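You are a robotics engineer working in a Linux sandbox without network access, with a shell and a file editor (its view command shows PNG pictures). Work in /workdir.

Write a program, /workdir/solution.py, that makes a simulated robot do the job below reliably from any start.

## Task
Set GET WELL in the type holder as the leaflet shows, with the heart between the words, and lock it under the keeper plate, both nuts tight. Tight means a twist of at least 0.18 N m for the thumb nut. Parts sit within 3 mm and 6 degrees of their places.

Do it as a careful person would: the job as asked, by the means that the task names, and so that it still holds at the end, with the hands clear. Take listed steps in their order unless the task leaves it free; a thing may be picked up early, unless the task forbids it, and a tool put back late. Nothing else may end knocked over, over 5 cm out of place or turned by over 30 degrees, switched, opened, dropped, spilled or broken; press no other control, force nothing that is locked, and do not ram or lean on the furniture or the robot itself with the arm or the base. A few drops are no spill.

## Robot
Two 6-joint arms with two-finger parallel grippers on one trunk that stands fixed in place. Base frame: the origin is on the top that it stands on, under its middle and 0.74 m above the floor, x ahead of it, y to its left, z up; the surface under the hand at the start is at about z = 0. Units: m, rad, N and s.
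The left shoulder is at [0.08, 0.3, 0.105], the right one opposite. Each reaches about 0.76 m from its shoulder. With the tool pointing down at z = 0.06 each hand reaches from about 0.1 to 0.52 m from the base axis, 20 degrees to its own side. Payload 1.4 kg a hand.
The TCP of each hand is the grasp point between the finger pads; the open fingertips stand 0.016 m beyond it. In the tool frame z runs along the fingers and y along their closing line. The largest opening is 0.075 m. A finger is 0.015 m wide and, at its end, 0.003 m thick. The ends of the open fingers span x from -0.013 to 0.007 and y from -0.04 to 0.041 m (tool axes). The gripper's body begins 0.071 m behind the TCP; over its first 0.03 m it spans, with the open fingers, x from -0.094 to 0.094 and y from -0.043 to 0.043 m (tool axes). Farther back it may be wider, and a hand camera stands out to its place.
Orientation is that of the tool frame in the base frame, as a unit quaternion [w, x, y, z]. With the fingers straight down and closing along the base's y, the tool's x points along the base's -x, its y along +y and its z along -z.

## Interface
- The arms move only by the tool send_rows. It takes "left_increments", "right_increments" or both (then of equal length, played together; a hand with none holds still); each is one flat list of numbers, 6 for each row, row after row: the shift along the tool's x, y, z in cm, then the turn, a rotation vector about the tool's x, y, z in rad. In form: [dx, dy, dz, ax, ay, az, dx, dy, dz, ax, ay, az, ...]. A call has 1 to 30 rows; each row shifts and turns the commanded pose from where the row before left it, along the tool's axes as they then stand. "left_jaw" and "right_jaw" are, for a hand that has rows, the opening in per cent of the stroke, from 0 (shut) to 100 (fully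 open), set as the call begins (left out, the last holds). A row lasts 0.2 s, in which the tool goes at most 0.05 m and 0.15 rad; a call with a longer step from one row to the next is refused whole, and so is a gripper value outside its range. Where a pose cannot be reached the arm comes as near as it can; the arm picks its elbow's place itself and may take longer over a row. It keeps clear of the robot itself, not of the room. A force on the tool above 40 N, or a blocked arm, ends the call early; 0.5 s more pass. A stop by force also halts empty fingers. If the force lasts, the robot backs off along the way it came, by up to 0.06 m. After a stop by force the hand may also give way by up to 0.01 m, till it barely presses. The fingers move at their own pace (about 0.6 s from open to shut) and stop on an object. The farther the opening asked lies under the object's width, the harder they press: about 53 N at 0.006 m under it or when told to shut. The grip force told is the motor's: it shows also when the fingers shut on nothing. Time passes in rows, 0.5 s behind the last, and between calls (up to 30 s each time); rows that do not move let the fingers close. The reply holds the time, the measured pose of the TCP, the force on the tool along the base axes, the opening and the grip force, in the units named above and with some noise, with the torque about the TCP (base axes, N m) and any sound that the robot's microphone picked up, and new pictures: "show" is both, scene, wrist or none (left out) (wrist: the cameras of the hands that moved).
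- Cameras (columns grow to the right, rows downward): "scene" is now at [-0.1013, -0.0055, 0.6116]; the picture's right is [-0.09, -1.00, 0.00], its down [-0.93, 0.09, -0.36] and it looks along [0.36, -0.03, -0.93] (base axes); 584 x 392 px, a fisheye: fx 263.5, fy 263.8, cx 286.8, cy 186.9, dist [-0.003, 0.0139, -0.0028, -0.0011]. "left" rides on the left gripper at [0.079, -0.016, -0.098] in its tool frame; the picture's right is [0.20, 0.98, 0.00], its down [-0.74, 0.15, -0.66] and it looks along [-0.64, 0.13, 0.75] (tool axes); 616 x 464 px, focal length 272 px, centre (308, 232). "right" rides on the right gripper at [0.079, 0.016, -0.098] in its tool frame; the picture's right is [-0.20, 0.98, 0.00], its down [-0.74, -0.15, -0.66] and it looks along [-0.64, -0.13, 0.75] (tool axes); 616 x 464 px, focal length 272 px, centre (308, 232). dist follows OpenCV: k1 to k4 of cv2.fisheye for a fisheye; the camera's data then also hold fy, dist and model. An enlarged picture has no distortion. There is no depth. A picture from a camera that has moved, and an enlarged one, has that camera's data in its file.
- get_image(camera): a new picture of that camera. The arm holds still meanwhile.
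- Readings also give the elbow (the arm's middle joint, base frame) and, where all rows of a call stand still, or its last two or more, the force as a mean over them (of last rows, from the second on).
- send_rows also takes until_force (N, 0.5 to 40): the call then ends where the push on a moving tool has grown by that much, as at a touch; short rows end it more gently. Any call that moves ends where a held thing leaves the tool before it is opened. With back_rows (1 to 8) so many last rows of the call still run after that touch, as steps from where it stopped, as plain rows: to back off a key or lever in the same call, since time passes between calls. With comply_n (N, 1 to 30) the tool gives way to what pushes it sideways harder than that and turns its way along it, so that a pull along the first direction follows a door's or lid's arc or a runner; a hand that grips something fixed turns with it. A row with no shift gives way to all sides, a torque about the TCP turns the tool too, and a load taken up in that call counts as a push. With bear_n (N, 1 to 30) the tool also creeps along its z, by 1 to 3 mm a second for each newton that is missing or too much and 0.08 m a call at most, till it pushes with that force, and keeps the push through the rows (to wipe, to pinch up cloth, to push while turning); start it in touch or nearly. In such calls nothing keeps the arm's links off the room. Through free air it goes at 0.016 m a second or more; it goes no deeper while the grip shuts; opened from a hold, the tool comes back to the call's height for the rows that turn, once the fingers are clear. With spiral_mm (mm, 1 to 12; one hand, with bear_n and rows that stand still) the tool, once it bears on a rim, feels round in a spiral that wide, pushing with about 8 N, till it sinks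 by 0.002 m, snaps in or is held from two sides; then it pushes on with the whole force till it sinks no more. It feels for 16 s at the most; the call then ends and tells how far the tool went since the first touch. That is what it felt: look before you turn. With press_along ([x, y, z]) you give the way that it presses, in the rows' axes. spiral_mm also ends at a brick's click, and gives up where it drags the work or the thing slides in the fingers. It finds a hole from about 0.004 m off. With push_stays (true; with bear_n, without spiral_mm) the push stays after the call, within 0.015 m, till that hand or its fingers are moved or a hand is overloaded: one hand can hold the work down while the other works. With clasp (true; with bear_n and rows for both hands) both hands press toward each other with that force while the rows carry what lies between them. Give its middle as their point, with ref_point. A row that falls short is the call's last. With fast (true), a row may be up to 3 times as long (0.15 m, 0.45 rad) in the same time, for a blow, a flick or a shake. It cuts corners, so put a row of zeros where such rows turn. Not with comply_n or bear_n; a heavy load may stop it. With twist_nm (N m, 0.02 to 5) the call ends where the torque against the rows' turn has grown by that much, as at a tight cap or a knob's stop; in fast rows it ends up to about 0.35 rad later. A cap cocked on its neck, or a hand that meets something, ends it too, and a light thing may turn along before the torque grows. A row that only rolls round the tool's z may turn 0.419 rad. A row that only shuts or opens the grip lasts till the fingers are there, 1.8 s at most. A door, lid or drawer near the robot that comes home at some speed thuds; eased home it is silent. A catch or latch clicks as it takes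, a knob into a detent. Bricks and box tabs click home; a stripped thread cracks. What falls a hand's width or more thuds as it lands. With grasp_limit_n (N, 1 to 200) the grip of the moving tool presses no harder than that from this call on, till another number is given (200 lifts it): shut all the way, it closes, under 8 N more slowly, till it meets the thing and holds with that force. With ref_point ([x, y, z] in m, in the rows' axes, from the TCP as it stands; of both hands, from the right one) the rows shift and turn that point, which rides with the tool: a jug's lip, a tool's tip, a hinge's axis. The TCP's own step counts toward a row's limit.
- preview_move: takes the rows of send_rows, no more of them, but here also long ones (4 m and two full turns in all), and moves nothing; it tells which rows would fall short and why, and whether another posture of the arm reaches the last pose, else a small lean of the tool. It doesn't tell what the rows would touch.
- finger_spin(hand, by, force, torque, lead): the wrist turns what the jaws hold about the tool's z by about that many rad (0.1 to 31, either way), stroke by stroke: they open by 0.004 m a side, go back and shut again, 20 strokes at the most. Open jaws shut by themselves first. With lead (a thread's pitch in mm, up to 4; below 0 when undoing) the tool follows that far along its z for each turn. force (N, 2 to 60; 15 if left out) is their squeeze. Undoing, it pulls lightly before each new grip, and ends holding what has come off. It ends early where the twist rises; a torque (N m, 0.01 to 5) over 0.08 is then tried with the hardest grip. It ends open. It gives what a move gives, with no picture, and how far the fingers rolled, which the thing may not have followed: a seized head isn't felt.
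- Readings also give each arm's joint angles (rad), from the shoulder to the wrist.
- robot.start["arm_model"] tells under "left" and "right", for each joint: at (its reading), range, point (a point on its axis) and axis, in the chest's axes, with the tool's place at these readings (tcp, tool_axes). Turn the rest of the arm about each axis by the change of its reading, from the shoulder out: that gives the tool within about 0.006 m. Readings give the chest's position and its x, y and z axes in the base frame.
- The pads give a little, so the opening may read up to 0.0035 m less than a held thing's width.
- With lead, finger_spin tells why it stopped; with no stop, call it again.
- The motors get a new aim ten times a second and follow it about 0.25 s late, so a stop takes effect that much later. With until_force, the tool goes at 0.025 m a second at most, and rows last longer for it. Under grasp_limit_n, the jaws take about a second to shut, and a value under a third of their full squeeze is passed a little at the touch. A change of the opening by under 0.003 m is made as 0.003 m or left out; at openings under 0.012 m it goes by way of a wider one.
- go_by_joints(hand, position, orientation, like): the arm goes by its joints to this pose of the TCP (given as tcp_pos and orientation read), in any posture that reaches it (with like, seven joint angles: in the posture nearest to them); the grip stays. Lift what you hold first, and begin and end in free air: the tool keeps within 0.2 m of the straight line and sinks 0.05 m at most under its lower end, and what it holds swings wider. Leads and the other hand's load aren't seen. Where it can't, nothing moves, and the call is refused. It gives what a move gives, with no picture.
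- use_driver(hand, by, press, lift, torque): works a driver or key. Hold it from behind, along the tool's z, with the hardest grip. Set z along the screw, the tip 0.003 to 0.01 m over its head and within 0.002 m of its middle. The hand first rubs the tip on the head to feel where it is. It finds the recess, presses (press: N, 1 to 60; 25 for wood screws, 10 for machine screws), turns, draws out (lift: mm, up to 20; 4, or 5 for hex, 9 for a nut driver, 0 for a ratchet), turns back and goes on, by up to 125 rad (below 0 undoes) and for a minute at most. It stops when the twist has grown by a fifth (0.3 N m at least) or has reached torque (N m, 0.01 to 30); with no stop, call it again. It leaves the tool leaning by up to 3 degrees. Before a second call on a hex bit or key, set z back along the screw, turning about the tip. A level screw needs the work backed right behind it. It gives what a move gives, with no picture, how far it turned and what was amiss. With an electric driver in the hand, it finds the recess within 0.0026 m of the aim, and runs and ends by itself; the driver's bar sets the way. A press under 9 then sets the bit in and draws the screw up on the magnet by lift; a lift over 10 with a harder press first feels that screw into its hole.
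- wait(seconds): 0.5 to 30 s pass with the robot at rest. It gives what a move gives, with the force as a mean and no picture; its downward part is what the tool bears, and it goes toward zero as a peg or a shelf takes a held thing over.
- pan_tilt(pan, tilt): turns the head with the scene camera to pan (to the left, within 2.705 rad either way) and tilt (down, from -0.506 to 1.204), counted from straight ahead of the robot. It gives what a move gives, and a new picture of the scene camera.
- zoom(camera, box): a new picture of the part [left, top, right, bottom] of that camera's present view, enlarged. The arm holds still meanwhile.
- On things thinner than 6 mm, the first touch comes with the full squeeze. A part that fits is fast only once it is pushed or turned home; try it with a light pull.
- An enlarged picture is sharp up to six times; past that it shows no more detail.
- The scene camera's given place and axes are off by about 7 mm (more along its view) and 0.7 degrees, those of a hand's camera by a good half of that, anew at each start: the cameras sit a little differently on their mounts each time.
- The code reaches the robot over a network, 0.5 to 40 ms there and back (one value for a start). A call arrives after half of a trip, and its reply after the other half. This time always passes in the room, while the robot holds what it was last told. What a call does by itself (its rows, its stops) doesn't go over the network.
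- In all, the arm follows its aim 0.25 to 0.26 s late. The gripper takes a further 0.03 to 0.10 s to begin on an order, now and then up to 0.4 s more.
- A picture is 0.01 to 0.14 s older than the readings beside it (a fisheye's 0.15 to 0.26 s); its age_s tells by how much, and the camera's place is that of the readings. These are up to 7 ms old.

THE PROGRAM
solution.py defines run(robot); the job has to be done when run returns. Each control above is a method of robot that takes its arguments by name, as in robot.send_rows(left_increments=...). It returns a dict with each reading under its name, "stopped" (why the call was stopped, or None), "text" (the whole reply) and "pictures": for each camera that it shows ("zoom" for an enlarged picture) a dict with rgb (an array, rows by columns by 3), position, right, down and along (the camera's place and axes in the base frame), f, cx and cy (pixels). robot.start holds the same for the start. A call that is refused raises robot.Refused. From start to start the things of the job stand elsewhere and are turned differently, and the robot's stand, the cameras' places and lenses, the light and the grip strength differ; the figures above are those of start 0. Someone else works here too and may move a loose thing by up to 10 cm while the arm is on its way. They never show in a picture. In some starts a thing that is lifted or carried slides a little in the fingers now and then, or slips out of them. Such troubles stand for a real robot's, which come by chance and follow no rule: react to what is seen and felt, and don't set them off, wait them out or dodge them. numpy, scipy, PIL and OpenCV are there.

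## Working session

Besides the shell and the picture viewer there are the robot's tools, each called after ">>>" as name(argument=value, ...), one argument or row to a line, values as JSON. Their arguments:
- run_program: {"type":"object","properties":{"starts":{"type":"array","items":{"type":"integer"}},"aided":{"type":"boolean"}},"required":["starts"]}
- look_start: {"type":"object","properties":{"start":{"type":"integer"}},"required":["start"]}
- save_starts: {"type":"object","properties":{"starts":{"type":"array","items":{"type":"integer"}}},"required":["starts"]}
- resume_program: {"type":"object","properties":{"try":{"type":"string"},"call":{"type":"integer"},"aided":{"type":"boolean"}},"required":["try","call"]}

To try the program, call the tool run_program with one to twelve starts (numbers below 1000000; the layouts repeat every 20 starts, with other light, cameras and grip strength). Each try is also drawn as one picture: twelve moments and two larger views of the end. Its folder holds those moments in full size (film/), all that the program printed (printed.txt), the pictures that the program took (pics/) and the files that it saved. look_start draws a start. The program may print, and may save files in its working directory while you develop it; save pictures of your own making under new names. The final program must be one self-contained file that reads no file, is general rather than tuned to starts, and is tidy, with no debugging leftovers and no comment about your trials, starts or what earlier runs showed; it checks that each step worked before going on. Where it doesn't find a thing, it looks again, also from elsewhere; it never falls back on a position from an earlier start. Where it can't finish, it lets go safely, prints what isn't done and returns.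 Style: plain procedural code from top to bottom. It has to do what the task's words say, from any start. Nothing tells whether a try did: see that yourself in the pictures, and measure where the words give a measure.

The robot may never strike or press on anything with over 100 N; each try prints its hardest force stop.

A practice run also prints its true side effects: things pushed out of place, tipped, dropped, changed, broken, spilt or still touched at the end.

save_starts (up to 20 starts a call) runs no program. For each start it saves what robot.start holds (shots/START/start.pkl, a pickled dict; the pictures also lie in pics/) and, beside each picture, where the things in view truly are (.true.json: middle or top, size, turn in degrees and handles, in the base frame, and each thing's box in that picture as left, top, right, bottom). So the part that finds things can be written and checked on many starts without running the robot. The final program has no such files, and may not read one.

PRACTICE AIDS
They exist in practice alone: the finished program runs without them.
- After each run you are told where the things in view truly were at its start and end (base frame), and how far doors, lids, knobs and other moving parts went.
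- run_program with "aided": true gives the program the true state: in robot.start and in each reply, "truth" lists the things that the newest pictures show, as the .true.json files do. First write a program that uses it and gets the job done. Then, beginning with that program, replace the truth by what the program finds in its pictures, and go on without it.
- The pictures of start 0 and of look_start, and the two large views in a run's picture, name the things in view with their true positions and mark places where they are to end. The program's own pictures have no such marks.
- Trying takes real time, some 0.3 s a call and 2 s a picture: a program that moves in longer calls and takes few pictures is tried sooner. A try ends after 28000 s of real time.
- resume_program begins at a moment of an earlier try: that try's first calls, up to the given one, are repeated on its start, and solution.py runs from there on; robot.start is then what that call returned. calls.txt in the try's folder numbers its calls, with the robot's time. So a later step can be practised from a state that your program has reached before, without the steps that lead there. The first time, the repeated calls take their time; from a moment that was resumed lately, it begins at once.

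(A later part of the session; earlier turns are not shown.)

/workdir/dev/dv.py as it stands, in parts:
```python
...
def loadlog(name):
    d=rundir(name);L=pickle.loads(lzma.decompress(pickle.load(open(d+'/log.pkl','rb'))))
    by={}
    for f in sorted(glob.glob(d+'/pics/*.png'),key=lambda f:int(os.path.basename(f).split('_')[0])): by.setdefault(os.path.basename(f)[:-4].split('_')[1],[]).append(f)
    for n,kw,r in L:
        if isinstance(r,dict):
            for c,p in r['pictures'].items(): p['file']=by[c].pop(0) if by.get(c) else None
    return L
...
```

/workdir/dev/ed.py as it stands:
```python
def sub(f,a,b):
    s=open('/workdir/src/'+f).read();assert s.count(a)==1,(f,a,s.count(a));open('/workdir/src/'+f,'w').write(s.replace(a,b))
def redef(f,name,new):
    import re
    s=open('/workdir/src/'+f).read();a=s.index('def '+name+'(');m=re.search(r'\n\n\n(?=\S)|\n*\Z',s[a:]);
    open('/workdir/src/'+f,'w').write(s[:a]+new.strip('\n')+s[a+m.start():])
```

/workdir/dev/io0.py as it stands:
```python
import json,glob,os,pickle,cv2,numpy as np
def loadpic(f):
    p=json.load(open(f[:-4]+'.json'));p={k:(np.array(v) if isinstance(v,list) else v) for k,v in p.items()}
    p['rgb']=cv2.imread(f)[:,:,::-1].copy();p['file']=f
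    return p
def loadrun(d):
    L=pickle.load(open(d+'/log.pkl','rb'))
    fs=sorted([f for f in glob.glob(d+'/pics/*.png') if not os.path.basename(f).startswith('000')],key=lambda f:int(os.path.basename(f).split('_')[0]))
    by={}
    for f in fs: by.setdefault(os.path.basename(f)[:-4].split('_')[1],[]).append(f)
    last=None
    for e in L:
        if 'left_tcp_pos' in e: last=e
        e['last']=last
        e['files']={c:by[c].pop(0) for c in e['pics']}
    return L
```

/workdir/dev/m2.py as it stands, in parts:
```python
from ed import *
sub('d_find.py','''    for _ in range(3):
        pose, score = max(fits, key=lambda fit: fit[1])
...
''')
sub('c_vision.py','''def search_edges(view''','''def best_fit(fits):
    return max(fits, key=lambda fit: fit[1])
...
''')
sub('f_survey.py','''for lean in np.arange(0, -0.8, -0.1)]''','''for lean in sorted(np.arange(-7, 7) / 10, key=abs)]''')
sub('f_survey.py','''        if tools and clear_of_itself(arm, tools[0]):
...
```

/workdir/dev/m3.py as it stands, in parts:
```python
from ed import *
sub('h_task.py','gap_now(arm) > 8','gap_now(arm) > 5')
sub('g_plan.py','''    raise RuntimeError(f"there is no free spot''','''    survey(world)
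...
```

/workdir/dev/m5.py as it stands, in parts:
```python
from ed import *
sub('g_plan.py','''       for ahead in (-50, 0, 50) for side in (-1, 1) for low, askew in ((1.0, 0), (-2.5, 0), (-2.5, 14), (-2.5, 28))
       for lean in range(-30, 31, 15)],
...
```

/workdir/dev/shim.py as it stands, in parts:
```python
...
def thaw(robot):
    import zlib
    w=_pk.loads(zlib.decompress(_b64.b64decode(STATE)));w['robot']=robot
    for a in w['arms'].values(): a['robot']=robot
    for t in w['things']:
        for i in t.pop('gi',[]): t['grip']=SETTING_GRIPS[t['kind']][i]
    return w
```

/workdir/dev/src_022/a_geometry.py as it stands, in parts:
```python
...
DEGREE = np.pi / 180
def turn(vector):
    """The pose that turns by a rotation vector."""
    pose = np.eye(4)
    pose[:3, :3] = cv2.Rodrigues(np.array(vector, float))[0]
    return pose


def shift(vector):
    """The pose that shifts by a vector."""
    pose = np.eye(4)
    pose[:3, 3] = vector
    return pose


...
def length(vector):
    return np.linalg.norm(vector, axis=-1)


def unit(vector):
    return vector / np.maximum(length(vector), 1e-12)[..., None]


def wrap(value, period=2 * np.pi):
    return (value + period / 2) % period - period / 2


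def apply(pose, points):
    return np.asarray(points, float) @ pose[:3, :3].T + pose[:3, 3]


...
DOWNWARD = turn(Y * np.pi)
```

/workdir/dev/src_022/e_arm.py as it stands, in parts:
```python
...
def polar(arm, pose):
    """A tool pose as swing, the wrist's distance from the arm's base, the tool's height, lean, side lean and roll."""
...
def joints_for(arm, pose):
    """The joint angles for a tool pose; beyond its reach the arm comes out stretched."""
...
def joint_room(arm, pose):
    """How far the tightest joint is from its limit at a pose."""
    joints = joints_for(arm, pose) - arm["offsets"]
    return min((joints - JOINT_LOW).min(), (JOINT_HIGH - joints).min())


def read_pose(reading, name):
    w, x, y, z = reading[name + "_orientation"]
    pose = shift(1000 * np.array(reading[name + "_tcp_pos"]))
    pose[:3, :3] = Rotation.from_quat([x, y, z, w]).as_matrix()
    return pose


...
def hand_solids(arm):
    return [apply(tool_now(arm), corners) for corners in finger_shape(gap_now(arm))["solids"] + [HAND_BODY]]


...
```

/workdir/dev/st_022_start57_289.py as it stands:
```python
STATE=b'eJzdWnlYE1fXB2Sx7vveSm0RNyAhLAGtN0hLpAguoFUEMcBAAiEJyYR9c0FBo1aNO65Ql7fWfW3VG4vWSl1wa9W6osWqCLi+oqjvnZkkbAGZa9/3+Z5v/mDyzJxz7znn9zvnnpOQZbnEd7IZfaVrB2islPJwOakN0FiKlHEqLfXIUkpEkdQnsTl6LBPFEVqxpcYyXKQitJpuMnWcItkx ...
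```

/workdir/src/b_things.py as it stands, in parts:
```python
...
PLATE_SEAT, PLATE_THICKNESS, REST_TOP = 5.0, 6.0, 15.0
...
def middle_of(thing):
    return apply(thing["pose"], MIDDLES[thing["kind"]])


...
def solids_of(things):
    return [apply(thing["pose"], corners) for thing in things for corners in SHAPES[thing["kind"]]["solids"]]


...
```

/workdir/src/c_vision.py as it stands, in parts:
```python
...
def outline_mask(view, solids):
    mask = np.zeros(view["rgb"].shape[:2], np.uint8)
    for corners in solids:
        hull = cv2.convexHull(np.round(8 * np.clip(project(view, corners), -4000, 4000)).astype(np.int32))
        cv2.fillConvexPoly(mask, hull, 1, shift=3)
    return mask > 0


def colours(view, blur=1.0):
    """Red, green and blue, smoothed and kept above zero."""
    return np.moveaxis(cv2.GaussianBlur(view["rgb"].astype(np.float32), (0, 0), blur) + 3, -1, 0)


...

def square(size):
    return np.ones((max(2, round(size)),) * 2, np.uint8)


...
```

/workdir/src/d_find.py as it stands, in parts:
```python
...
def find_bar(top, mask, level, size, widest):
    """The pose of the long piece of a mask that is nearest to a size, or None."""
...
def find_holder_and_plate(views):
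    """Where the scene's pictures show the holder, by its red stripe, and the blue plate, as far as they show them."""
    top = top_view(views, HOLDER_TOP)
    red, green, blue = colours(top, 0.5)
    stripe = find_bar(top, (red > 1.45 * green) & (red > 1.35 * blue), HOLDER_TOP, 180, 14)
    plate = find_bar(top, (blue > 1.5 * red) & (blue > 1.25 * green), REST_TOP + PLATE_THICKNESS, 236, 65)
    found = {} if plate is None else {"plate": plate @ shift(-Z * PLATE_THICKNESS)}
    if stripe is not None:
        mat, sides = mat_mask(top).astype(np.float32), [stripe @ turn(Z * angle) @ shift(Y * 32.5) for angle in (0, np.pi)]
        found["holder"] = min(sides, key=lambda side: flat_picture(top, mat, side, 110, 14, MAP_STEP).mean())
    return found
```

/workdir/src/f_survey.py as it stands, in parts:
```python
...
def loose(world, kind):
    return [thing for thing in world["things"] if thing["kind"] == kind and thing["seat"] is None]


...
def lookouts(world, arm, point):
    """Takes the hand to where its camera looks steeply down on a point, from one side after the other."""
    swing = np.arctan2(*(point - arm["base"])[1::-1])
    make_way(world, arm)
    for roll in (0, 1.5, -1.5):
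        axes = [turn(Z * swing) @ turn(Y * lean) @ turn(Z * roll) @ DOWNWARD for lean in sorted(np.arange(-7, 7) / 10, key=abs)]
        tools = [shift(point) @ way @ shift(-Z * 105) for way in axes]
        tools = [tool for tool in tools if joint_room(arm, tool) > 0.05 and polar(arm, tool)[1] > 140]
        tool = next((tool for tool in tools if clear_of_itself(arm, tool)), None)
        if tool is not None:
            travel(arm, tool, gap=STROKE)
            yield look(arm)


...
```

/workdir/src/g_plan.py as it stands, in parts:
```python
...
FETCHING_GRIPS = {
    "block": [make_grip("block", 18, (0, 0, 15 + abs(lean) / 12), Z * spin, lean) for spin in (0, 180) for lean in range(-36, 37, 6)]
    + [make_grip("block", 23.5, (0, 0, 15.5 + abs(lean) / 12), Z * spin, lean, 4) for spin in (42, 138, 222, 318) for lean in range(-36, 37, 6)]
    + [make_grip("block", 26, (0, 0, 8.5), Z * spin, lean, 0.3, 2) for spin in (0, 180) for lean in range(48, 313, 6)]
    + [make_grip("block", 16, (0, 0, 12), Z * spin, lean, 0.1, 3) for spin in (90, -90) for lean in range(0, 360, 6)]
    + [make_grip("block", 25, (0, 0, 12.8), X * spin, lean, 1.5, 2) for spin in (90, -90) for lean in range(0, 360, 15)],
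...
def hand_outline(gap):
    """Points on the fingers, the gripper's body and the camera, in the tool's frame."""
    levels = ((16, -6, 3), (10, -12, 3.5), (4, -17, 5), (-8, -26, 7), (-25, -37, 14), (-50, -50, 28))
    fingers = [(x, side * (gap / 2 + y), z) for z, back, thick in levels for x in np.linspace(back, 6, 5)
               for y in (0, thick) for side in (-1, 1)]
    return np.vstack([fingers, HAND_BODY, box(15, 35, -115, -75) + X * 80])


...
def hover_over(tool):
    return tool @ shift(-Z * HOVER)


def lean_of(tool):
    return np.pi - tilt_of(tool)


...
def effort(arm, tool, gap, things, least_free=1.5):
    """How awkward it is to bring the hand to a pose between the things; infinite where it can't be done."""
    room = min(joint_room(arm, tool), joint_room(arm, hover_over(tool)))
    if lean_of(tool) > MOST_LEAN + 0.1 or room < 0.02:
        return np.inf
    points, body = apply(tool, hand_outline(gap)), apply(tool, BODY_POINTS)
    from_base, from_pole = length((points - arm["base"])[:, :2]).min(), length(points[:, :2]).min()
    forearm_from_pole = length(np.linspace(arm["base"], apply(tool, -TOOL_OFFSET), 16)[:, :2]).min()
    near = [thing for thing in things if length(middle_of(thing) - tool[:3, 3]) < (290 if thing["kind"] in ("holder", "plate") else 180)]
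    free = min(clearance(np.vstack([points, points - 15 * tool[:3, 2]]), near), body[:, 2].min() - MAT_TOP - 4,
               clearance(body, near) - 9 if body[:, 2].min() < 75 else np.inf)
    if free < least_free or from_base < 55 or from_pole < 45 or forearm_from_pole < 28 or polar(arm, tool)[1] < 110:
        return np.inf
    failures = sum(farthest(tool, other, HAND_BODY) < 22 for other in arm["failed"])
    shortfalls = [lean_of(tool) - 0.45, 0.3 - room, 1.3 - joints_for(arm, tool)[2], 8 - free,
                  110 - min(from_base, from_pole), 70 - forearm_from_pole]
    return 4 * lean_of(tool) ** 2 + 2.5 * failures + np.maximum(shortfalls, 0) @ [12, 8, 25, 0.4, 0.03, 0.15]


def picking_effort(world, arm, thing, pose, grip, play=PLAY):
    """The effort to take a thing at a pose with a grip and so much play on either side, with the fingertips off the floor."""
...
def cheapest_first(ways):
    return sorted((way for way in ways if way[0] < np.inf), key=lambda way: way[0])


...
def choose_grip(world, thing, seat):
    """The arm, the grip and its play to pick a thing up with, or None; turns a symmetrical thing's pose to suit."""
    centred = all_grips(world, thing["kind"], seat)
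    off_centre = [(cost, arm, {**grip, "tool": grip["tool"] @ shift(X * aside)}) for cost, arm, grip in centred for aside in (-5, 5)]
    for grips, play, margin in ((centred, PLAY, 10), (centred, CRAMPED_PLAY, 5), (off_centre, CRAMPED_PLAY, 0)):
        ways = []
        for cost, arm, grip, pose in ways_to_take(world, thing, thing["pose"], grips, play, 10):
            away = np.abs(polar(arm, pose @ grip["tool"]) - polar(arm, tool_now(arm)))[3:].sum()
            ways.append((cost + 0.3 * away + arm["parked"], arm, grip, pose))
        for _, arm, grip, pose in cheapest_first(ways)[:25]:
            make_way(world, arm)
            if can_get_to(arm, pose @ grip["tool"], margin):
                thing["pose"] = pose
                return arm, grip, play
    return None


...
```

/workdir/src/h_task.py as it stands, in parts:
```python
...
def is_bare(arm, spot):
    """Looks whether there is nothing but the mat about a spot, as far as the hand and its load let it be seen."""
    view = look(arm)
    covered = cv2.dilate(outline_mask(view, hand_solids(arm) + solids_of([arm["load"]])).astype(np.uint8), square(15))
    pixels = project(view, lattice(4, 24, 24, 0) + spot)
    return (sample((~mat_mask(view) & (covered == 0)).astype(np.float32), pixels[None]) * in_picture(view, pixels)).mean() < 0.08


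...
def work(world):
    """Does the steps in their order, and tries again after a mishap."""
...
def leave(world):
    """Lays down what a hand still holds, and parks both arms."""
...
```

```bash
cd /workdir && grep -v '^$' runs/025_start53/printed.txt | grep -v "survey\|shift\|about\|studied" | cut -c1-200 | head -90
```

```text
Trying the keeper plate again, as the right arm stopped: stopped in row 7 (right hand): the held thing left the tool; the commanded pose is now the measured one.
[3] freed (347.1 -81.1 83.9 yaw -88.8 tilt 1.0)
[20]  found True plate:None (366.6 -93.7 16.5 yaw 89.6 tilt 32.8) s 0.88 m 1.68 0.00
[21] grip plate:None (366.6 -93.7 16.5 yaw 89.6 tilt 32.8) right w 11.0 relay lean 24 play 7.0 calls 1
[24]  found True plate:None (365.1 -97.6 9.5 yaw 89.9 tilt 19.3) s 0.87 m 1.67 0.00
[25] grip plate:None (365.1 -97.6 9.5 yaw 89.9 tilt 19.3) right w 10.3 relay lean 34 play 7.0 calls 1
[27]  found True plate:None (365.9 -94.2 14.7 yaw 89.7 tilt 28.3) s 0.94 m 1.74 0.00
[28] grip plate:None (365.9 -94.2 14.7 yaw 89.7 tilt 28.3) right w 11.0 relay lean 21 play 7.0 calls 1
[30]  found True plate:None (366.2 -94.2 15.1 yaw 89.7 tilt 30.3) s 0.86 m 1.66 0.00
[42]  picked 12 gap 10.1 held off [ 1.4  0.8 -2.2] [ 0.4  0.7 -0. ] True p0.89 p0.90 p0.90
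[43]  spot (310.4 -349.3 11.4 yaw 119.9 tilt 13.6)
[50]  laid 8
[51] grip plate:None (310.4 -349.4 11.4 yaw 119.8 tilt 14.0) right w 40 set lean 14 play 7.0 calls 1
[53]  found True plate:None (311.4 -350.0 6.5 yaw 119.5 tilt 1.2) s 0.96 m 1.76 0.00
[62]  picked 9 gap 39.1 held off [ 0.5  0.2 -1.1] [ 0.1 -0.  -0.1] True p0.92 p0.89 p0.92
[66] ======== DROP (10, 0, 60, 0, 0.1)
Trying the keeper plate again, as dropped.
[67] freed (319.8 -90.0 81.9 yaw -90.4 tilt 5.5)
[84]  found True plate:None (320.6 -92.5 45.3 yaw 89.0 tilt 0.4) s 0.89 m 1.69 0.00
[85] grip plate:None (320.6 -92.5 45.3 yaw -91.0 tilt 0.4) right w 40 set lean 0 play 7.0 calls 1
[87]  found True plate:None (320.8 -92.6 44.9 yaw -90.9 tilt 1.0) s 0.90 m 1.70 0.00
[103]  picked 16 gap 39.3 held off [-1.   0.1 -0.1] [ 0.1 -0.1 -0. ] True p0.90 p0.90 p0.90
[106] ======== DROP (0, 90, 60, 0.1, 0)
Trying the keeper plate again, as dropped.
[107] freed (409.4 -81.8 78.7 yaw -84.6 tilt 1.0)
[124]  found True plate:None (410.5 -80.9 14.9 yaw 95.5 tilt 0.2) s 0.93 m 1.73 0.00
[125] grip plate:None (410.5 -80.9 14.9 yaw -84.5 tilt 0.2) right w 40 set lean 0 play 7.0 calls 1
[127]  found True plate:None (410.8 -80.9 14.6 yaw -84.4 tilt 0.3) s 0.94 m 1.74 0.00
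[137]  picked 10 gap 39.1 held off [ 0.9  0.  -0.1] [-0.  -0.2 -0.1] True p0.89 p0.90 p0.92
[140] ======== DROP (-8, 10, 45, 0.1, 0.12)
Trying the keeper plate again, as dropped.
[142] freed (331.6 -70.6 64.6 yaw -84.7 tilt 6.8)
[159]  found True plate:None (370.4 -69.7 15.2 yaw 89.9 tilt 29.1) s 0.92 m 1.72 0.00
[160] grip plate:None (370.4 -69.7 15.2 yaw 89.9 tilt 29.1) right w 11.0 relay lean 22 play 7.0 calls 1
[163]  found True plate:None (370.2 -69.7 14.4 yaw 89.7 tilt 27.5) s 0.92 m 1.72 0.00
[164] grip plate:None (370.2 -69.7 14.4 yaw 89.7 tilt 27.5) right w 10.3 relay lean 40 play 7.0 calls 1
[166]  found True plate:None (369.5 -70.8 13.3 yaw 89.6 tilt 27.1) s 0.91 m 1.71 0.00
[180]  picked 14 gap 9.5 held off [-1.5 -0.3 -1.2] [-0.5  0.1 -0.6] True p0.79 p0.78 p0.81
[181]  spot (295.0 -349.0 6.5 yaw -60.3 tilt 0.8)
[190]  laid 10
[191] grip plate:None (295.1 -349.0 7.3 yaw 119.6 tilt 2.1) right w 40 set lean 2 play 7.0 calls 1
[194]  found True plate:None (297.0 -351.0 5.7 yaw 119.7 tilt 0.3) s 0.94 m 1.74 0.00
[205]  picked 11 gap 39.3 held off [0.4 0.3 0.5] [0.3 0.1 0.3] True p0.92 p0.90 p0.92
[208] ======== DROP (0, 40, 60, 0, 0)
Trying the keeper plate again, as dropped.
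[209] freed (357.8 -77.4 82.1 yaw -90.6 tilt 0.3)
[226]  found True plate:None (357.5 -69.8 11.4 yaw 88.0 tilt 7.5) s 0.88 m 1.68 0.00
[227] grip plate:None (357.5 -69.8 11.4 yaw -92.0 tilt 7.5) right w 10.3 relay lean 14 play 3.5 calls 1
[229]  found True plate:None (361.9 -92.4 27.5 yaw -90.4 tilt 46.6) s 0.88 m 1.68 0.00
[230] grip plate:None (361.9 -92.4 27.5 yaw -90.4 tilt 46.6) right w 11.7 relay lean 34 play 7.0 calls 1
[232]  found True plate:None (361.6 -79.3 18.4 yaw -90.4 tilt 40.8) s 0.87 m 1.67 0.00
[233] grip plate:None (361.6 -79.3 18.4 yaw -90.4 tilt 40.8) right w 11.7 relay lean 20 play 7.0 calls 1
[235]  found True plate:None (361.8 -93.3 28.1 yaw -90.4 tilt 46.7) s 0.90 m 1.70 0.00
[236] grip plate:None (361.8 -93.3 28.1 yaw -90.4 tilt 46.7) right w 11.7 relay lean 34 play 7.0 calls 1
[238]  found True plate:None (361.7 -91.1 24.4 yaw -90.3 tilt 46.1) s 0.86 m 1.66 0.00
[250]    move_to off 5 3.3/1.0 elbow 1.62
[258]  picked 20 gap 9.0 held off [ 0.5  0.  -0.1] [-0.   0.1  0. ] False p0.31 p0.28 p0.39
[259]  spot (472.2 -332.3 15.6 yaw 120.0 tilt 28.0)
Trying the keeper plate again, as something lies on the spot that seemed free.
[262] freed None
[263]  spot (327.7 -379.8 15.6 yaw 150.0 tilt 28.0)
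Trying the keeper plate again, as something lies on the spot that seemed free.
[266] freed None
[267]  spot (391.0 -427.6 15.6 yaw -180.0 tilt 28.0)
Trying the keeper plate again, as something lies on the spot that seemed free.
[270] freed None
[271]  spot (248.4 -333.0 15.6 yaw 90.0 tilt 28.0)
Trying the keeper plate again, as something lies on the spot that seemed free.
[275] freed None
[276]  spot (533.6 -125.0 15.6 yaw -90.0 tilt 28.0)
[285]  laid 10
[286] grip plate:None (533.7 -125.0 15.6 yaw 90.3 tilt 26.3) right w 11.7 relay lean 30 play 7.0 calls 1
[289]  found True plate:None (536.5 -112.1 6.2 yaw 90.0 tilt 1.9) s 0.95 m 1.75 0.00
[290] grip plate:None (536.5 -112.1 6.2 yaw 90.0 tilt 1.9) right w 11.0 relay lean 12 play 7.0 calls 1
[293]  found True plate:None (536.7 -111.5 5.3 yaw 89.8 tilt 1.5) s 0.94 m 1.74 0.00
[305]    move_to off 5 5.0/1.0 elbow 1.46
[311]    move_to off 5 5.0/1.0 elbow 1.45
[314]  picked 21 gap 9.7 held off [ 1.6  0.9 -3.6] [ 1.  -0.2 -0.3] True p0.91 p0.94 p0.91
Trying the keeper plate again, as there is no free spot to lay a plate down.
[327] freed None
[328]  spot (359.0 -413.7 10.9 yaw 179.7 tilt 13.0)
[338]  laid 11
[339] grip plate:None (359.0 -413.7 11.7 yaw 179.8 tilt 13.9) right w 40 set lean 14 play 7.0 calls 1
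[341]  found True plate:None (360.4 -411.9 6.3 yaw 179.8 tilt 0.5) s 0.93 m 1.73 0.00
[352]  picked 11 gap 39.3 held off [-0.3  0.1 -0.3] [-0.1  0.5  0.8] True p0.93 p0.93 p0.83
[354]   sight [ -3.5  -1.  -41.1  -3.4   2.  -42.3] max 3.8 held off [-0.1  0.1  0.1] [-0.3  0.3  0.7] (320.6 -80.3 23.2 yaw -90.4 tilt 0.4) ?0.79 ?0.79 p0.89 F [0.7, 1.0, 0.1]
[356]   sight [ -1.8  -1.  -18.4  -1.8   0.4 -18.4] max 2.1 held off [-0.2  0.1 -0. ] [-0.2  0.4  0.7] (320.5 -80.6 23.4 yaw -90.3 tilt 0.4) ?0.81 p0.88 F [0.1, 0.6, 0.0]
[358]   sight [ -0.4   0.8 -11.9  -0.4   0.5 -11.5] max 0.8 held off [-0.3  0.1  0.1] [-0.   0.4  0.7] (320.6 -80.5 23.3 yaw -90.4 tilt 0.4) ?0.81 p0.89 F [0.3, 0.3, -0.1]
[360]   sight [-0.4  0.5 -0.6 -0.4 -0.   0.4] max 0.6 held off [-0.3  0.   0.1] [-0.1  0.4  0.7] (320.6 -80.4 23.1 yaw -90.4 tilt 0.3) ?0.80 p0.91 F [-0.3, 1.5, 0.5]
[363]  sits True plate:None [ 0.3 -0.1 -0.5  0.8  0.3  0.1] ?0.79 p0.96
```

```bash
cd /workdir/dev && cat > m6.py <<'EOF'
from ed import *
sub('c_vision.py','''def square(size):''','''def plate_mask(view):
    red, green, blue = colours(view, 0.5)
    return (blue > 1.5 * red) & (blue > 1.25 * green)


def square(size):''')
sub('d_find.py','find_bar(top, (blue > 1.5 * red) & (blue > 1.25 * green), REST_TOP','find_bar(top, plate_mask(top), REST_TOP')
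sub('h_task.py','''    covered = cv2.dilate(outline_mask(view, hand_solids(arm) + solids_of([arm["load"]])).astype(np.uint8), square(15))
''','''    covered = outline_mask(view, hand_solids(arm) + solids_of([arm["load"]]))
    if arm["load"]["kind"] == "plate":
        covered |= plate_mask(view)
    covered = cv2.dilate(covered.astype(np.uint8), square(15))
''')
EOF
python m6.py; cat > x9.py <<'EOF'
def experiment(robot):
    w=thaw(robot)
    try: work(w);print('DONE')
    except LookupError as e: print('FAILED',e)
    leave(w)
EOF
python b2.py 025_start53 261 265 269 274 229 232; cd ..; ./build.sh dev/w1.py dev/st_022_start57_289.py dev/x9.py; sed -n 287,292p runs/022_start57/calls.txt
```

```text
2153 solution.py
287 376.4 s send_rows
288 376.4 s get_image
289 376.5 s zoom
290 380.4 s send_rows
291 384.1 s send_rows
292 384.1 s preview_move
```

View /tmp/a.png

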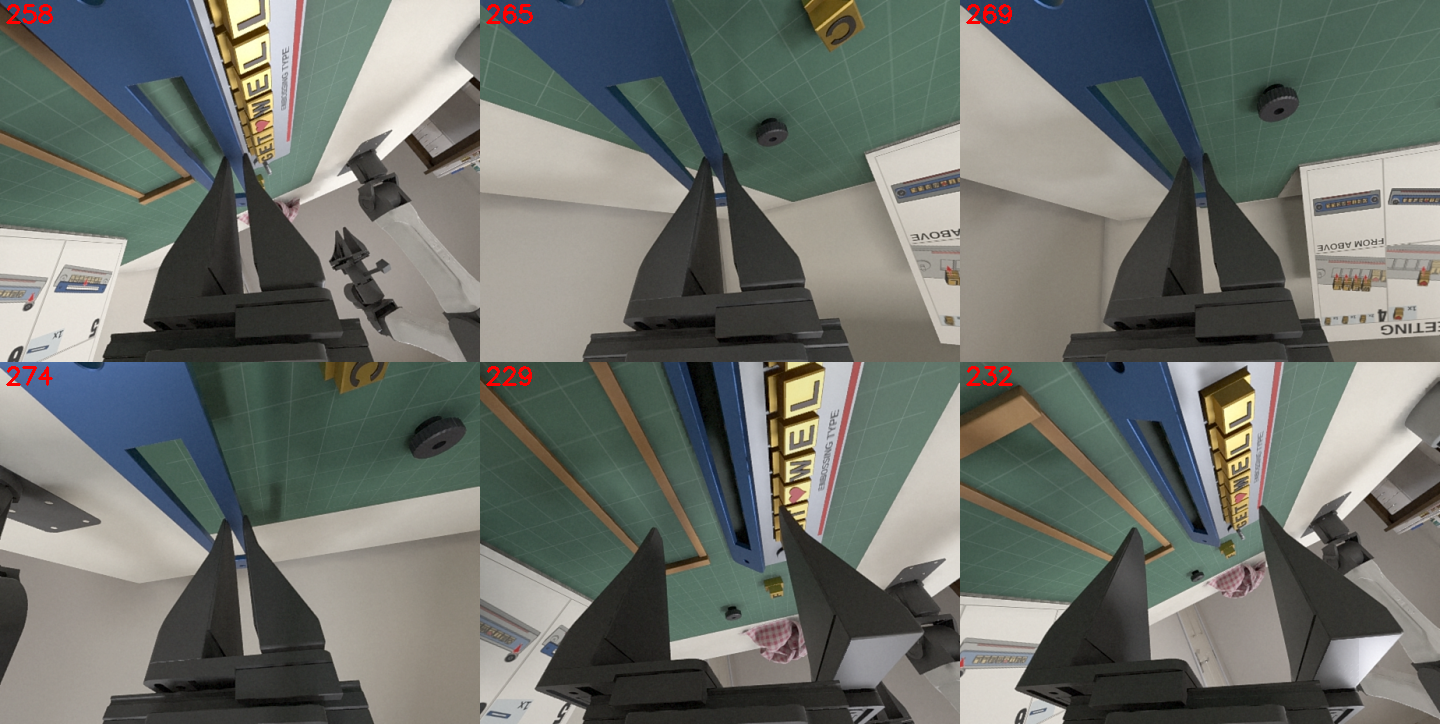

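```bash
cd /workdir/dev && python - <<'EOF'
from dv import *
import zlib,base64
exec(open('st_022_start57_289.py').read())
w=pickle.loads(zlib.decompress(base64.b64decode(STATE)))
for n,a in w['arms'].items(): print(n,a['parked'],a['load'] and a['load']['kind'],a['command'][:3,3],read_pose(a['reading'],n)[:3,3])
print([(t['sign'],t['seat'] is not None) for t in w['things']])
EOF
```

```text
left True None [129.705 479.396 153.5  ] [131.4 485.2 153.9]
right False None [ 308.04  -137.575  104.489] [ 306.5 -139.6   96.8]
[(None, False), (None, False), ('heart', True), (None, False), ('E', False), ('G', True), ('T', True), ('L', False), (None, False), ('C', False), ('W', True), ('F', False), ('E', True), (None, False), (None, False)]
```

>>> resume_program(
  try="022_start57",
  call=289,
)

```text
start 57: the program ran to its end; ended at 492 s after 106 calls; force stops 0; side effects: none; picture: runs/026_start57/film.png
truly, at the start (base frame, m): type holder middle [0.305, -0.13, 0.026], turned -90.0 degrees; letter g block middle [0.248, 0.057, 0.019], turned 63.0 degrees; letter t block middle [0.124, 0.147, 0.013], turned -57.0 degrees; letter w block middle [0.451, -0.345, 0.019], turned -148.0 degrees; letter e block middle [0.45, 0.09, 0.019], turned -61.0 degrees; letter l block middle [0.278, -0.382, 0.019], turned -15.0 degrees; letter l block middle [0.125, 0.084, 0.013], turned 105.0 degrees; keeper plate middle [0.425, -0.13, 0.018], turned -90.0 degrees; thumb nut middle [0.377, 0.135, 0.015], turned 167.0 degrees; thumb nut middle [0.395, -0.4, 0.015], turned -90.0 degrees; letter c block middle [0.32, -0.33, 0.019], turned -83.0 degrees; gingham middle [0.298, 0.414, 0.024], its own corners [[0.328, 0.511, 0.003], [0.226, 0.451, 0.001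], [0.268, 0.474, 0.027], [0.417, 0.331, 0.001]], 22% lying open; plate rest middle [0.425, -0.13, 0.011], turned -90.0 degrees; project board middle [0.475, -0.13, 0.003], turned -90.0 degrees; letter f block middle [0.32, 0.07, 0.019], turned -90.0 degrees; leaflet middle [0.656, -0.13, 0.139], turned -90.0 degrees
truly, at the end (base frame, m): type holder middle [0.305, -0.13, 0.026], turned -90.0 degrees; letter g block middle [0.305, -0.061, 0.029], turned -90.0 degrees; letter e block middle [0.141, -0.321, 0.013], turned 174.0 degrees; letter t block middle [0.305, -0.1, 0.029], turned -90.0 degrees; heart block middle [0.305, -0.12, 0.029], turned -90.0 degrees; letter w block middle [0.305, -0.14, 0.029], turned -90.0 degrees; letter e block middle [0.305, -0.081, 0.029], turned -90.0 degrees; letter l block middle [0.278, -0.382, 0.019], turned -15.0 degrees; letter l block middle [0.125, 0.084, 0.013], turned 105.0 degrees; keeper plate middle [0.425, -0.13, 0.018], turned -90.0 degrees; thumb nut middle [0.377, 0.135, 0.015], turned 167.0 degrees; thumb nut middle [0.395, -0.4, 0.015], turned -90.0 degrees; gingham middle [0.298, 0.414, 0.024], its own corners [[0.328, 0.511, 0.003], [0.226, 0.451, 0.001], [0.268, 0.474, 0.027], [0.417, 0.331, 0.001]], 22% lying open; letter c block middle [0.32, -0.33, 0.019], turned -83.0 degrees
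```

```bash
cd /workdir && grep -v '^$' runs/026_start57/printed.txt | cut -c1-260 | head -50; cd dev; python - <<'EOF'
from dv import *
L=loadlog('026_start57')
for i,(n,kw,r) in enumerate(L[:60]):
    if n=='preview_move': print(i,len(list(kw.values())[0])//6,r['text'][:230])
    elif isinstance(r,dict) and (r.get('stopped') or 'out of reach' in r['text']): print(i,n,r['text'][:300])
EOF
```

```text
[10] grip block:E (139.2 -316.0 -0.2 yaw 173.7 tilt 0.1) NONE calls 10
[10]  studied block:E 0
[15]   about holder 0.00/0.00 [ 304 -126   23]! | plate 0.00/0.00 [ 418 -126   18] | L 0.97/2.26 [ 279 -378   18]! | L 0.96/2.31 [122  85  12]! | nut 0.00/1.80 [ 396 -395   18]! | C 0.94/2.27 [ 320 -326   18]! | F 0.83/2.15 [316  73  18]! | nut 0.00/1.77 [378 
[15]  found True block:L (278.9 -378.3 6.1 yaw -14.9 tilt 0.1) s 0.84 m 2.26 0.97
[15]  studied block:L 5
[27] survey holder 0.00/0.00 [ 304 -126   23]! | plate 0.00/0.00 [ 418 -126   18] | L 0.97/2.26 [ 279 -378   18]! | L 0.96/2.31 [122  85  12]! | nut 0.00/1.80 [ 396 -395   18]! | C 0.94/2.27 [ 320 -326   18]! | F 0.83/2.15 [316  73  18]! | nut 0.00/1.77 [378 1
[27] shift [2.07 7.73 0.  ]
[35] grip block:E (139.3 -316.1 -0.2 yaw 174.1 tilt 0.2) NONE calls 8
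[35]  studied block:E 0
[42]   about E 0.95/2.14 [ 141 -319   12]!
[47] grip block:E (141.2 -318.7 0.2 yaw 175.0 tilt 0.2) NONE calls 5
[47]  studied block:E 0
[65]   about E 0.95/2.19 [ 142 -318   12]!
[72] grip block:E (141.8 -317.8 -0.0 yaw 175.0 tilt 0.4) NONE calls 7
[72]  studied block:E 0
[82]   about holder 0.00/0.00 [ 303 -126   23]!
[86]   about holder 0.00/0.00 [ 304 -126   23]! | nut 0.00/1.64 [375 141  16]!
[98]   about L 0.96/2.27 [143  85  12]! | F 0.95/2.35 [337  71  18]! | nut 0.00/1.81 [395 135  18]!
FAILED the block is not to be found within reach
[105] freed None
calls 107 cpu 18
3 19 left hand would fall short: row 15, 16, 17, 18, 19 (row 15: the arm would meet the other arm; short by 0.004 m and 0.0 rad; no clear posture reaches the last pose from here; it does with the tool turned by [-0.332, 0.367, -0.192] 
4 14 right hand would fall short: row 13 (row 13: the arm would meet the robot's body; short by 0.009 m and 0.0 rad; another posture of the arm reaches the last pose)
5 18 left hand would fall short: row 15, 16, 17, 18 (row 15: the arm would meet the other arm; short by 0.055 m and 0.0 rad; no clear posture reaches the last pose from here; it does with the tool turned by [-0.332, 0.349, -0.227] rad 
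6 19 left hand would fall short: row 15, 16, 17, 18, 19 (row 15: the arm would meet the other arm; short by 0.004 m and 0.0 rad; no clear posture reaches the last pose from here; it does with the tool turned by [-0.332, 0.367, -0.192] 
7 23 right hand would fall short: row 22, 23 (row 22: the arm would meet the robot's body; short by 0.01 m and 0.0 rad; no clear posture reaches the last pose from here; it does with the tool turned by [-0.14, 0.192, 0.087] rad about t
8 14 right hand would fall short: row 13, 14 (row 13: the arm would meet the robot's body; short by 0.007 m and 0.0 rad; no clear posture reaches the last pose from here; it does with the tool turned by [-0.14, 0.192, 0.105] rad about 
9 18 left hand would fall short: row 15, 16, 17, 18 (row 15: the arm would meet the other arm; short by 0.057 m and 0.0 rad; no clear posture reaches the last pose from here; it does with the tool turned by [-0.332, 0.349, -0.227] rad 
10 19 left hand would fall short: row 15, 16, 17, 18, 19 (row 15: the arm would meet the other arm; short by 0.004 m and 0.0 rad; no clear posture reaches the last pose from here; it does with the tool turned by [-0.314, 0.367, -0.192] 
11 15 every row is in reach
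28 19 left hand would fall short: row 15, 16, 17, 18, 19 (row 15: the arm would meet the other arm; short by 0.004 m and 0.0 rad; no clear posture reaches the last pose from here; it does with the tool turned by [-0.332, 0.367, -0.192] 
29 14 right hand would fall short: row 13 (row 13: the arm would meet the robot's body; short by 0.009 m and 0.0 rad; another posture of the arm reaches the last pose)
30 18 left hand would fall short: row 15, 16, 17, 18 (row 15: the arm would meet the other arm; short by 0.057 m and 0.0 rad; no clear posture reaches the last pose from here; it does with the tool turned by [-0.332, 0.332, -0.227] rad 
31 19 left hand would fall short: row 15, 16, 17, 18, 19 (row 15: the arm would meet the other arm; short by 0.004 m and 0.0 rad; no clear posture reaches the last pose from here; it does with the tool turned by [-0.332, 0.367, -0.192] 
32 23 right hand would fall short: row 22, 23 (row 22: the arm would meet the robot's body; short by 0.008 m and 0.0 rad; no clear posture reaches the last pose from here; it does with the tool turned by [-0.14, 0.192, 0.087] rad about 
33 14 right hand would fall short: row 13, 14 (row 13: the arm would meet the robot's body; short by 0.007 m and 0.0 rad; no clear posture reaches the last pose from here; it does with the tool turned by [-0.14, 0.192, 0.105] rad about 
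34 18 left hand would fall short: row 15, 16, 17, 18 (row 15: the arm would meet the other arm; short by 0.057 m and 0.0 rad; no clear posture reaches the last pose from here; it does with the tool turned by [-0.332, 0.332, -0.227] rad 
35 19 left hand would fall short: row 15, 16, 17, 18, 19 (row 15: the arm would meet the other arm; short by 0.004 m and 0.0 rad; no clear posture reaches the last pose from here; it does with the tool turned by [-0.332, 0.367, -0.192] 
36 8 every row is in reach
39 17 every row is in reach
44 18 left hand would fall short: row 15, 16, 17, 18 (row 15: the arm would meet the other arm; short by 0.061 m and 0.0 rad; no clear posture reaches the last pose from here; it does with the tool turned by [-0.332, 0.332, -0.227] rad 
45 14 right hand would fall short: row 13, 14 (row 13: the arm would meet the robot's body; short by 0.006 m and 0.0 rad; no clear posture reaches the last pose from here; it does with the tool turned by [-0.14, 0.192, 0.105] rad about 
46 19 left hand would fall short: row 16, 17, 18, 19 (row 16: the arm would meet the other arm; short by 0.059 m and 0.0 rad; no clear posture reaches the last pose from here; it does with the tool turned by [-0.332, 0.332, -0.227] rad 
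47 19 left hand would fall short: row 15, 16, 17, 18, 19 (row 15: the arm would meet the other arm; short by 0.005 m and 0.0 rad; no clear posture reaches the last pose from here; it does with the tool turned by [-0.332, 0.349, -0.192] 
48 16 every row is in reach
54 11 every row is in reach
57 16 every row is in reach
```

```bash
cd /workdir/dev && cat > p6.py <<'EOF'
from dv import *
import zlib,base64
exec(open('st_022_start57_289.py').read())
w=pickle.loads(zlib.decompress(base64.b64decode(STATE)))
t=[t for t in loose(w,'block') if t['sign']=='E'][0];arm=w['arms']['right'];print(arm['offsets'])
for g in FETCHING_GRIPS['block']:
    tool=t['pose']@g['tool']
    if lean_of(tool)>0.8: continue
    rad=unit((tool[:3,3]-arm['base'])*[1,1,0])
    if tool[:3,2]@rad>-0.1: continue
    pts=apply(tool,hand_outline(g['width']+14));fb=length((pts-arm['base'])[:,:2]).min()
    psi=wrap(np.arctan2(*tool[:2,1][::-1])-np.pi/2+0.2,np.pi)/DEGREE
    j=joints_for(arm,tool);jh=joints_for(arm,hover_over(tool))
    if abs(j[5])>2.2: continue
    print('w%.0f lean %2.0f psi %4.0f room %.2f %.2f fb %3.0f dist %3.0f eff %.1f'%(g['width'],lean_of(tool)/DEGREE,psi,joint_room(arm,tool),joint_room(arm,hover_over(tool)),fb,polar(arm,tool)[1],picking_effort(w,arm,t,t['pose'],g)),j.round(2),jh.round(2)[1:4])
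EOF
python p6.py
```

```text
[ 0.    -0.001  0.005  0.002  0.021 -0.01 ]
w18 lean  6 psi    5 room 0.36 0.17 fb  28 dist 143 eff inf [-0.16 -0.42  2.56  1.11 -0.01  0.05] [-0.45  2.39  1.31]
w18 lean 12 psi    5 room 0.34 0.15 fb  29 dist 162 eff inf [-0.15 -0.28  2.51  1.13 -0.01  0.04] [-0.31  2.34  1.32]
w18 lean 18 psi    5 room 0.32 0.13 fb  33 dist 179 eff inf [-0.15 -0.15  2.46  1.15 -0.01  0.04] [-0.17  2.29  1.34]
w18 lean 24 psi    5 room 0.29 0.11 fb  42 dist 195 eff inf [-0.15 -0.03  2.41  1.18 -0.02  0.03] [-0.04  2.24  1.36]
w18 lean 30 psi    5 room 0.26 0.08 fb  52 dist 210 eff inf [-0.14  0.09  2.36  1.21 -0.02  0.03] [0.09 2.18 1.39]
w18 lean 36 psi    5 room 0.22 0.04 fb  64 dist 223 eff inf [-0.14  0.21  2.31  1.25 -0.02  0.02] [0.21 2.13 1.43]
w24 lean 12 psi   47 room 0.33 0.14 fb  26 dist 148 eff inf [ 0.21 -0.35  2.55  1.14 -0.08  0.4 ] [-0.37  2.38  1.33]
w24 lean 18 psi   47 room 0.32 0.13 fb  25 dist 164 eff inf [ 0.26 -0.22  2.51  1.15 -0.11  0.35] [-0.24  2.34  1.34]
w24 lean 24 psi   47 room 0.30 0.11 fb  25 dist 179 eff inf [ 0.29 -0.1   2.47  1.17 -0.14  0.31] [-0.11  2.3   1.36]
w24 lean 30 psi   47 room 0.28 0.09 fb  30 dist 194 eff inf [ 0.31  0.03  2.42  1.19 -0.15  0.27] [0.02 2.25 1.38]
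w24 lean 36 psi   47 room 0.25 0.07 fb  40 dist 206 eff inf [ 0.33  0.15  2.38  1.22 -0.17  0.24] [0.15 2.21 1.4 ]
w24 lean 12 psi  -37 room 0.34 0.15 fb  14 dist 153 eff inf [-0.52 -0.33  2.53  1.13  0.06 -0.32] [-0.35  2.36  1.33]
w24 lean 18 psi  -37 room 0.32 0.13 fb  14 dist 170 eff inf [-0.55 -0.2   2.49  1.15  0.09 -0.28] [-0.22  2.32  1.34]
w24 lean 24 psi  -37 room 0.30 0.11 fb  20 dist 185 eff inf [-0.58 -0.07  2.44  1.17  0.11 -0.24] [-0.08  2.27  1.36]
w24 lean 30 psi  -37 room 0.27 0.09 fb  31 dist 200 eff inf [-0.6   0.05  2.4   1.2   0.12 -0.22] [0.04 2.23 1.38]
w24 lean 36 psi  -37 room 0.24 0.06 fb  43 dist 213 eff inf [-0.61  0.17  2.35  1.23  0.13 -0.19] [0.17 2.18 1.41]
w16 lean 36 psi  -85 room 0.34 0.15 fb  46 dist 168 eff inf [-1.18  0.03  2.55  1.13  0.28 -0.42] [0.01 2.39 1.33]
w16 lean 42 psi  -85 room 0.33 0.14 fb  46 dist 179 eff inf [-1.21  0.16  2.52  1.14  0.31 -0.36] [0.14 2.35 1.33]
```

```bash
cd /workdir/dev && cat > m7.py <<'EOF'
from ed import *
sub('g_plan.py','if free < least_free or from_base < 55 or from_pole','if free < least_free or from_pole')
sub('g_plan.py','cheapest_first(ways)[:25]','cheapest_first(ways)[:40]')
EOF
python m7.py; cat >> p6.py <<'EOF'
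print([(x['kind'],x['sign'],middle_of(x).round(),round(x['merit'],2),x['seen_by']) for x in w['things'] if x['seat'] is None])
point=middle_of(t);swing = np.arctan2(*(point - arm["base"])[1::-1])
for roll in (0,1.5,-1.5):
    for lean in np.arange(0,8)/10:
        tool=shift(point)@turn(Z * swing) @ turn(Y * lean) @ turn(Z * roll) @ DOWNWARD@shift(-Z*105)
        print(roll,lean,round(joint_room(arm,tool),2),polar(arm,tool)[1].round(),end=' | ')
    print()
EOF
python p6.py | cut -c1-330
```

```text
[ 0.    -0.001  0.005  0.002  0.021 -0.01 ]
w18 lean  6 psi    5 room 0.36 0.17 fb  28 dist 143 eff 3.6 [-0.16 -0.42  2.56  1.11 -0.01  0.05] [-0.45  2.39  1.31]
w18 lean 12 psi    5 room 0.34 0.15 fb  29 dist 162 eff 3.8 [-0.15 -0.28  2.51  1.13 -0.01  0.04] [-0.31  2.34  1.32]
w18 lean 18 psi    5 room 0.32 0.13 fb  33 dist 179 eff 4.0 [-0.15 -0.15  2.46  1.15 -0.01  0.04] [-0.17  2.29  1.34]
w18 lean 24 psi    5 room 0.29 0.11 fb  42 dist 195 eff 4.3 [-0.15 -0.03  2.41  1.18 -0.02  0.03] [-0.04  2.24  1.36]
w18 lean 30 psi    5 room 0.26 0.08 fb  52 dist 210 eff 5.5 [-0.14  0.09  2.36  1.21 -0.02  0.03] [0.09 2.18 1.39]
w18 lean 36 psi    5 room 0.22 0.04 fb  64 dist 223 eff inf [-0.14  0.21  2.31  1.25 -0.02  0.02] [0.21 2.13 1.43]
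w24 lean 12 psi   47 room 0.33 0.14 fb  26 dist 148 eff 8.0 [ 0.21 -0.35  2.55  1.14 -0.08  0.4 ] [-0.37  2.38  1.33]
w24 lean 18 psi   47 room 0.32 0.13 fb  25 dist 164 eff 8.3 [ 0.26 -0.22  2.51  1.15 -0.11  0.35] [-0.24  2.34  1.34]
w24 lean 24 psi   47 room 0.30 0.11 fb  25 dist 179 eff 8.8 [ 0.29 -0.1   2.47  1.17 -0.14  0.31] [-0.11  2.3   1.36]
w24 lean 30 psi   47 room 0.28 0.09 fb  30 dist 194 eff 10.1 [ 0.31  0.03  2.42  1.19 -0.15  0.27] [0.02 2.25 1.38]
w24 lean 36 psi   47 room 0.25 0.07 fb  40 dist 206 eff 11.7 [ 0.33  0.15  2.38  1.22 -0.17  0.24] [0.15 2.21 1.4 ]
w24 lean 12 psi  -37 room 0.34 0.15 fb  14 dist 153 eff 8.3 [-0.52 -0.33  2.53  1.13  0.06 -0.32] [-0.35  2.36  1.33]
w24 lean 18 psi  -37 room 0.32 0.13 fb  14 dist 170 eff 8.6 [-0.55 -0.2   2.49  1.15  0.09 -0.28] [-0.22  2.32  1.34]
w24 lean 24 psi  -37 room 0.30 0.11 fb  20 dist 185 eff 8.9 [-0.58 -0.07  2.44  1.17  0.11 -0.24] [-0.08  2.27  1.36]
w24 lean 30 psi  -37 room 0.27 0.09 fb  31 dist 200 eff 10.2 [-0.6   0.05  2.4   1.2   0.12 -0.22] [0.04 2.23 1.38]
w24 lean 36 psi  -37 room 0.24 0.06 fb  43 dist 213 eff inf [-0.61  0.17  2.35  1.23  0.13 -0.19] [0.17 2.18 1.41]
w16 lean 36 psi  -85 room 0.34 0.15 fb  46 dist 168 eff 6.9 [-1.18  0.03  2.55  1.13  0.28 -0.42] [0.01 2.39 1.33]
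w16 lean 42 psi  -85 room 0.33 0.14 fb  46 dist 179 eff 11.4 [-1.21  0.16  2.52  1.14  0.31 -0.36] [0.14 2.35 1.33]
[('holder', None, array([ 304., -126.,   23.]), 0.0, 'right'), ('plate', None, array([ 418., -126.,   18.]), 0.0, None), ('block', None, array([ 279., -379.,   18.]), np.float64(1.69), 'right'), ('block', 'E', array([ 139., -316.,   12.]), np.float64(2.0), None), ('block', 'L', array([122.,  85.,  12.]), np.float64(2.31), 'right
0 0.0 0.01 125.0 | 0 0.1 0.01 152.0 | 0 0.2 0.0 178.0 | 0 0.3 -0.01 203.0 | 0 0.4 -0.03 227.0 | 0 0.5 -0.06 249.0 | 0 0.6 -0.09 270.0 | 0 0.7 -0.12 289.0 | 
1.5 0.0 -0.07 95.0 | 1.5 0.1 -0.07 119.0 | 1.5 0.2 -0.07 145.0 | 1.5 0.3 -0.09 170.0 | 1.5 0.4 -0.11 194.0 | 1.5 0.5 -0.13 218.0 | 1.5 0.6 -0.16 241.0 | 1.5 0.7 -0.19 262.0 | 
-1.5 0.0 -0.07 95.0 | -1.5 0.1 -0.07 119.0 | -1.5 0.2 -0.07 145.0 | -1.5 0.3 -0.09 170.0 | -1.5 0.4 -0.11 194.0 | -1.5 0.5 -0.13 218.0 | -1.5 0.6 -0.16 241.0 | -1.5 0.7 -0.19 262.0 | 
```

```bash
cd /workdir/dev && cat > m8.py <<'EOF'
from ed import *
sub('f_survey.py','''        tools = [shift(point) @ way @ shift(-Z * 105) for way in axes]''','''        tools = [shift(point) @ way @ shift(-Z * distance) for distance in (105, 75) for way in axes]''')
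EOF
python m8.py; cd ..; ./build.sh dev/w1.py dev/st_022_start57_289.py dev/x9.py
```

```text
2153 solution.py
```

>>> resume_program(
  try="022_start57",
  call=289,
)

```text
start 57: the program ran to its end; ended at 1244 s after 580 calls; force stops 0; side effects: none; picture: runs/027_start57/film.png
truly, at the start (base frame, m): type holder middle [0.305, -0.13, 0.026], turned -90.0 degrees; letter g block middle [0.248, 0.057, 0.019], turned 63.0 degrees; letter t block middle [0.124, 0.147, 0.013], turned -57.0 degrees; letter w block middle [0.451, -0.345, 0.019], turned -148.0 degrees; letter e block middle [0.45, 0.09, 0.019], turned -61.0 degrees; letter l block middle [0.278, -0.382, 0.019], turned -15.0 degrees; letter l block middle [0.125, 0.084, 0.013], turned 105.0 degrees; keeper plate middle [0.425, -0.13, 0.018], turned -90.0 degrees; thumb nut middle [0.377, 0.135, 0.015], turned 167.0 degrees; thumb nut middle [0.395, -0.4, 0.015], turned -90.0 degrees; letter c block middle [0.32, -0.33, 0.019], turned -83.0 degrees; gingham middle [0.298, 0.414, 0.024], its own corners [[0.328, 0.511, 0.003], [0.226, 0.451, 0.001], [0.268, 0.474, 0.027], [0.417, 0.331, 0.001]], 22% lying open; plate rest middle [0.425, -0.13, 0.011], turned -90.0 degrees; project board middle [0.475, -0.13, 0.003], turned -90.0 degrees; letter f block middle [0.32, 0.07, 0.019], turned -90.0 degrees; leaflet middle [0.656, -0.13, 0.139], turned -90.0 degrees
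truly, at the end (base frame, m): type holder middle [0.305, -0.13, 0.026], turned -90.0 degrees; letter g block middle [0.305, -0.061, 0.029], turned -90.0 degrees; letter t block middle [0.305, -0.1, 0.029], turned -90.0 degrees; heart block middle [0.305, -0.12, 0.029], turned -90.0 degrees; letter w block middle [0.305, -0.139, 0.029], turned -90.0 degrees; letter e block middle [0.305, -0.081, 0.029], turned -90.0 degrees; letter l block middle [0.305, -0.198, 0.029], turned -90.0 degrees; keeper plate middle [0.305, -0.129, 0.031], turned -90.0 degrees; thumb nut middle [0.305, -0.026, 0.043], turned -25.0 degrees; thumb nut middle [0.305, -0.234, 0.043], turned -67.0 degrees; gingham middle [0.298, 0.414, 0.024], its own corners [[0.328, 0.511, 0.003], [0.226, 0.451, 0.001], [0.268, 0.474, 0.027], [0.417, 0.331, 0.001]], 22% lying open; letter c block middle [0.32, -0.33, 0.019], turned -83.0 degrees
```

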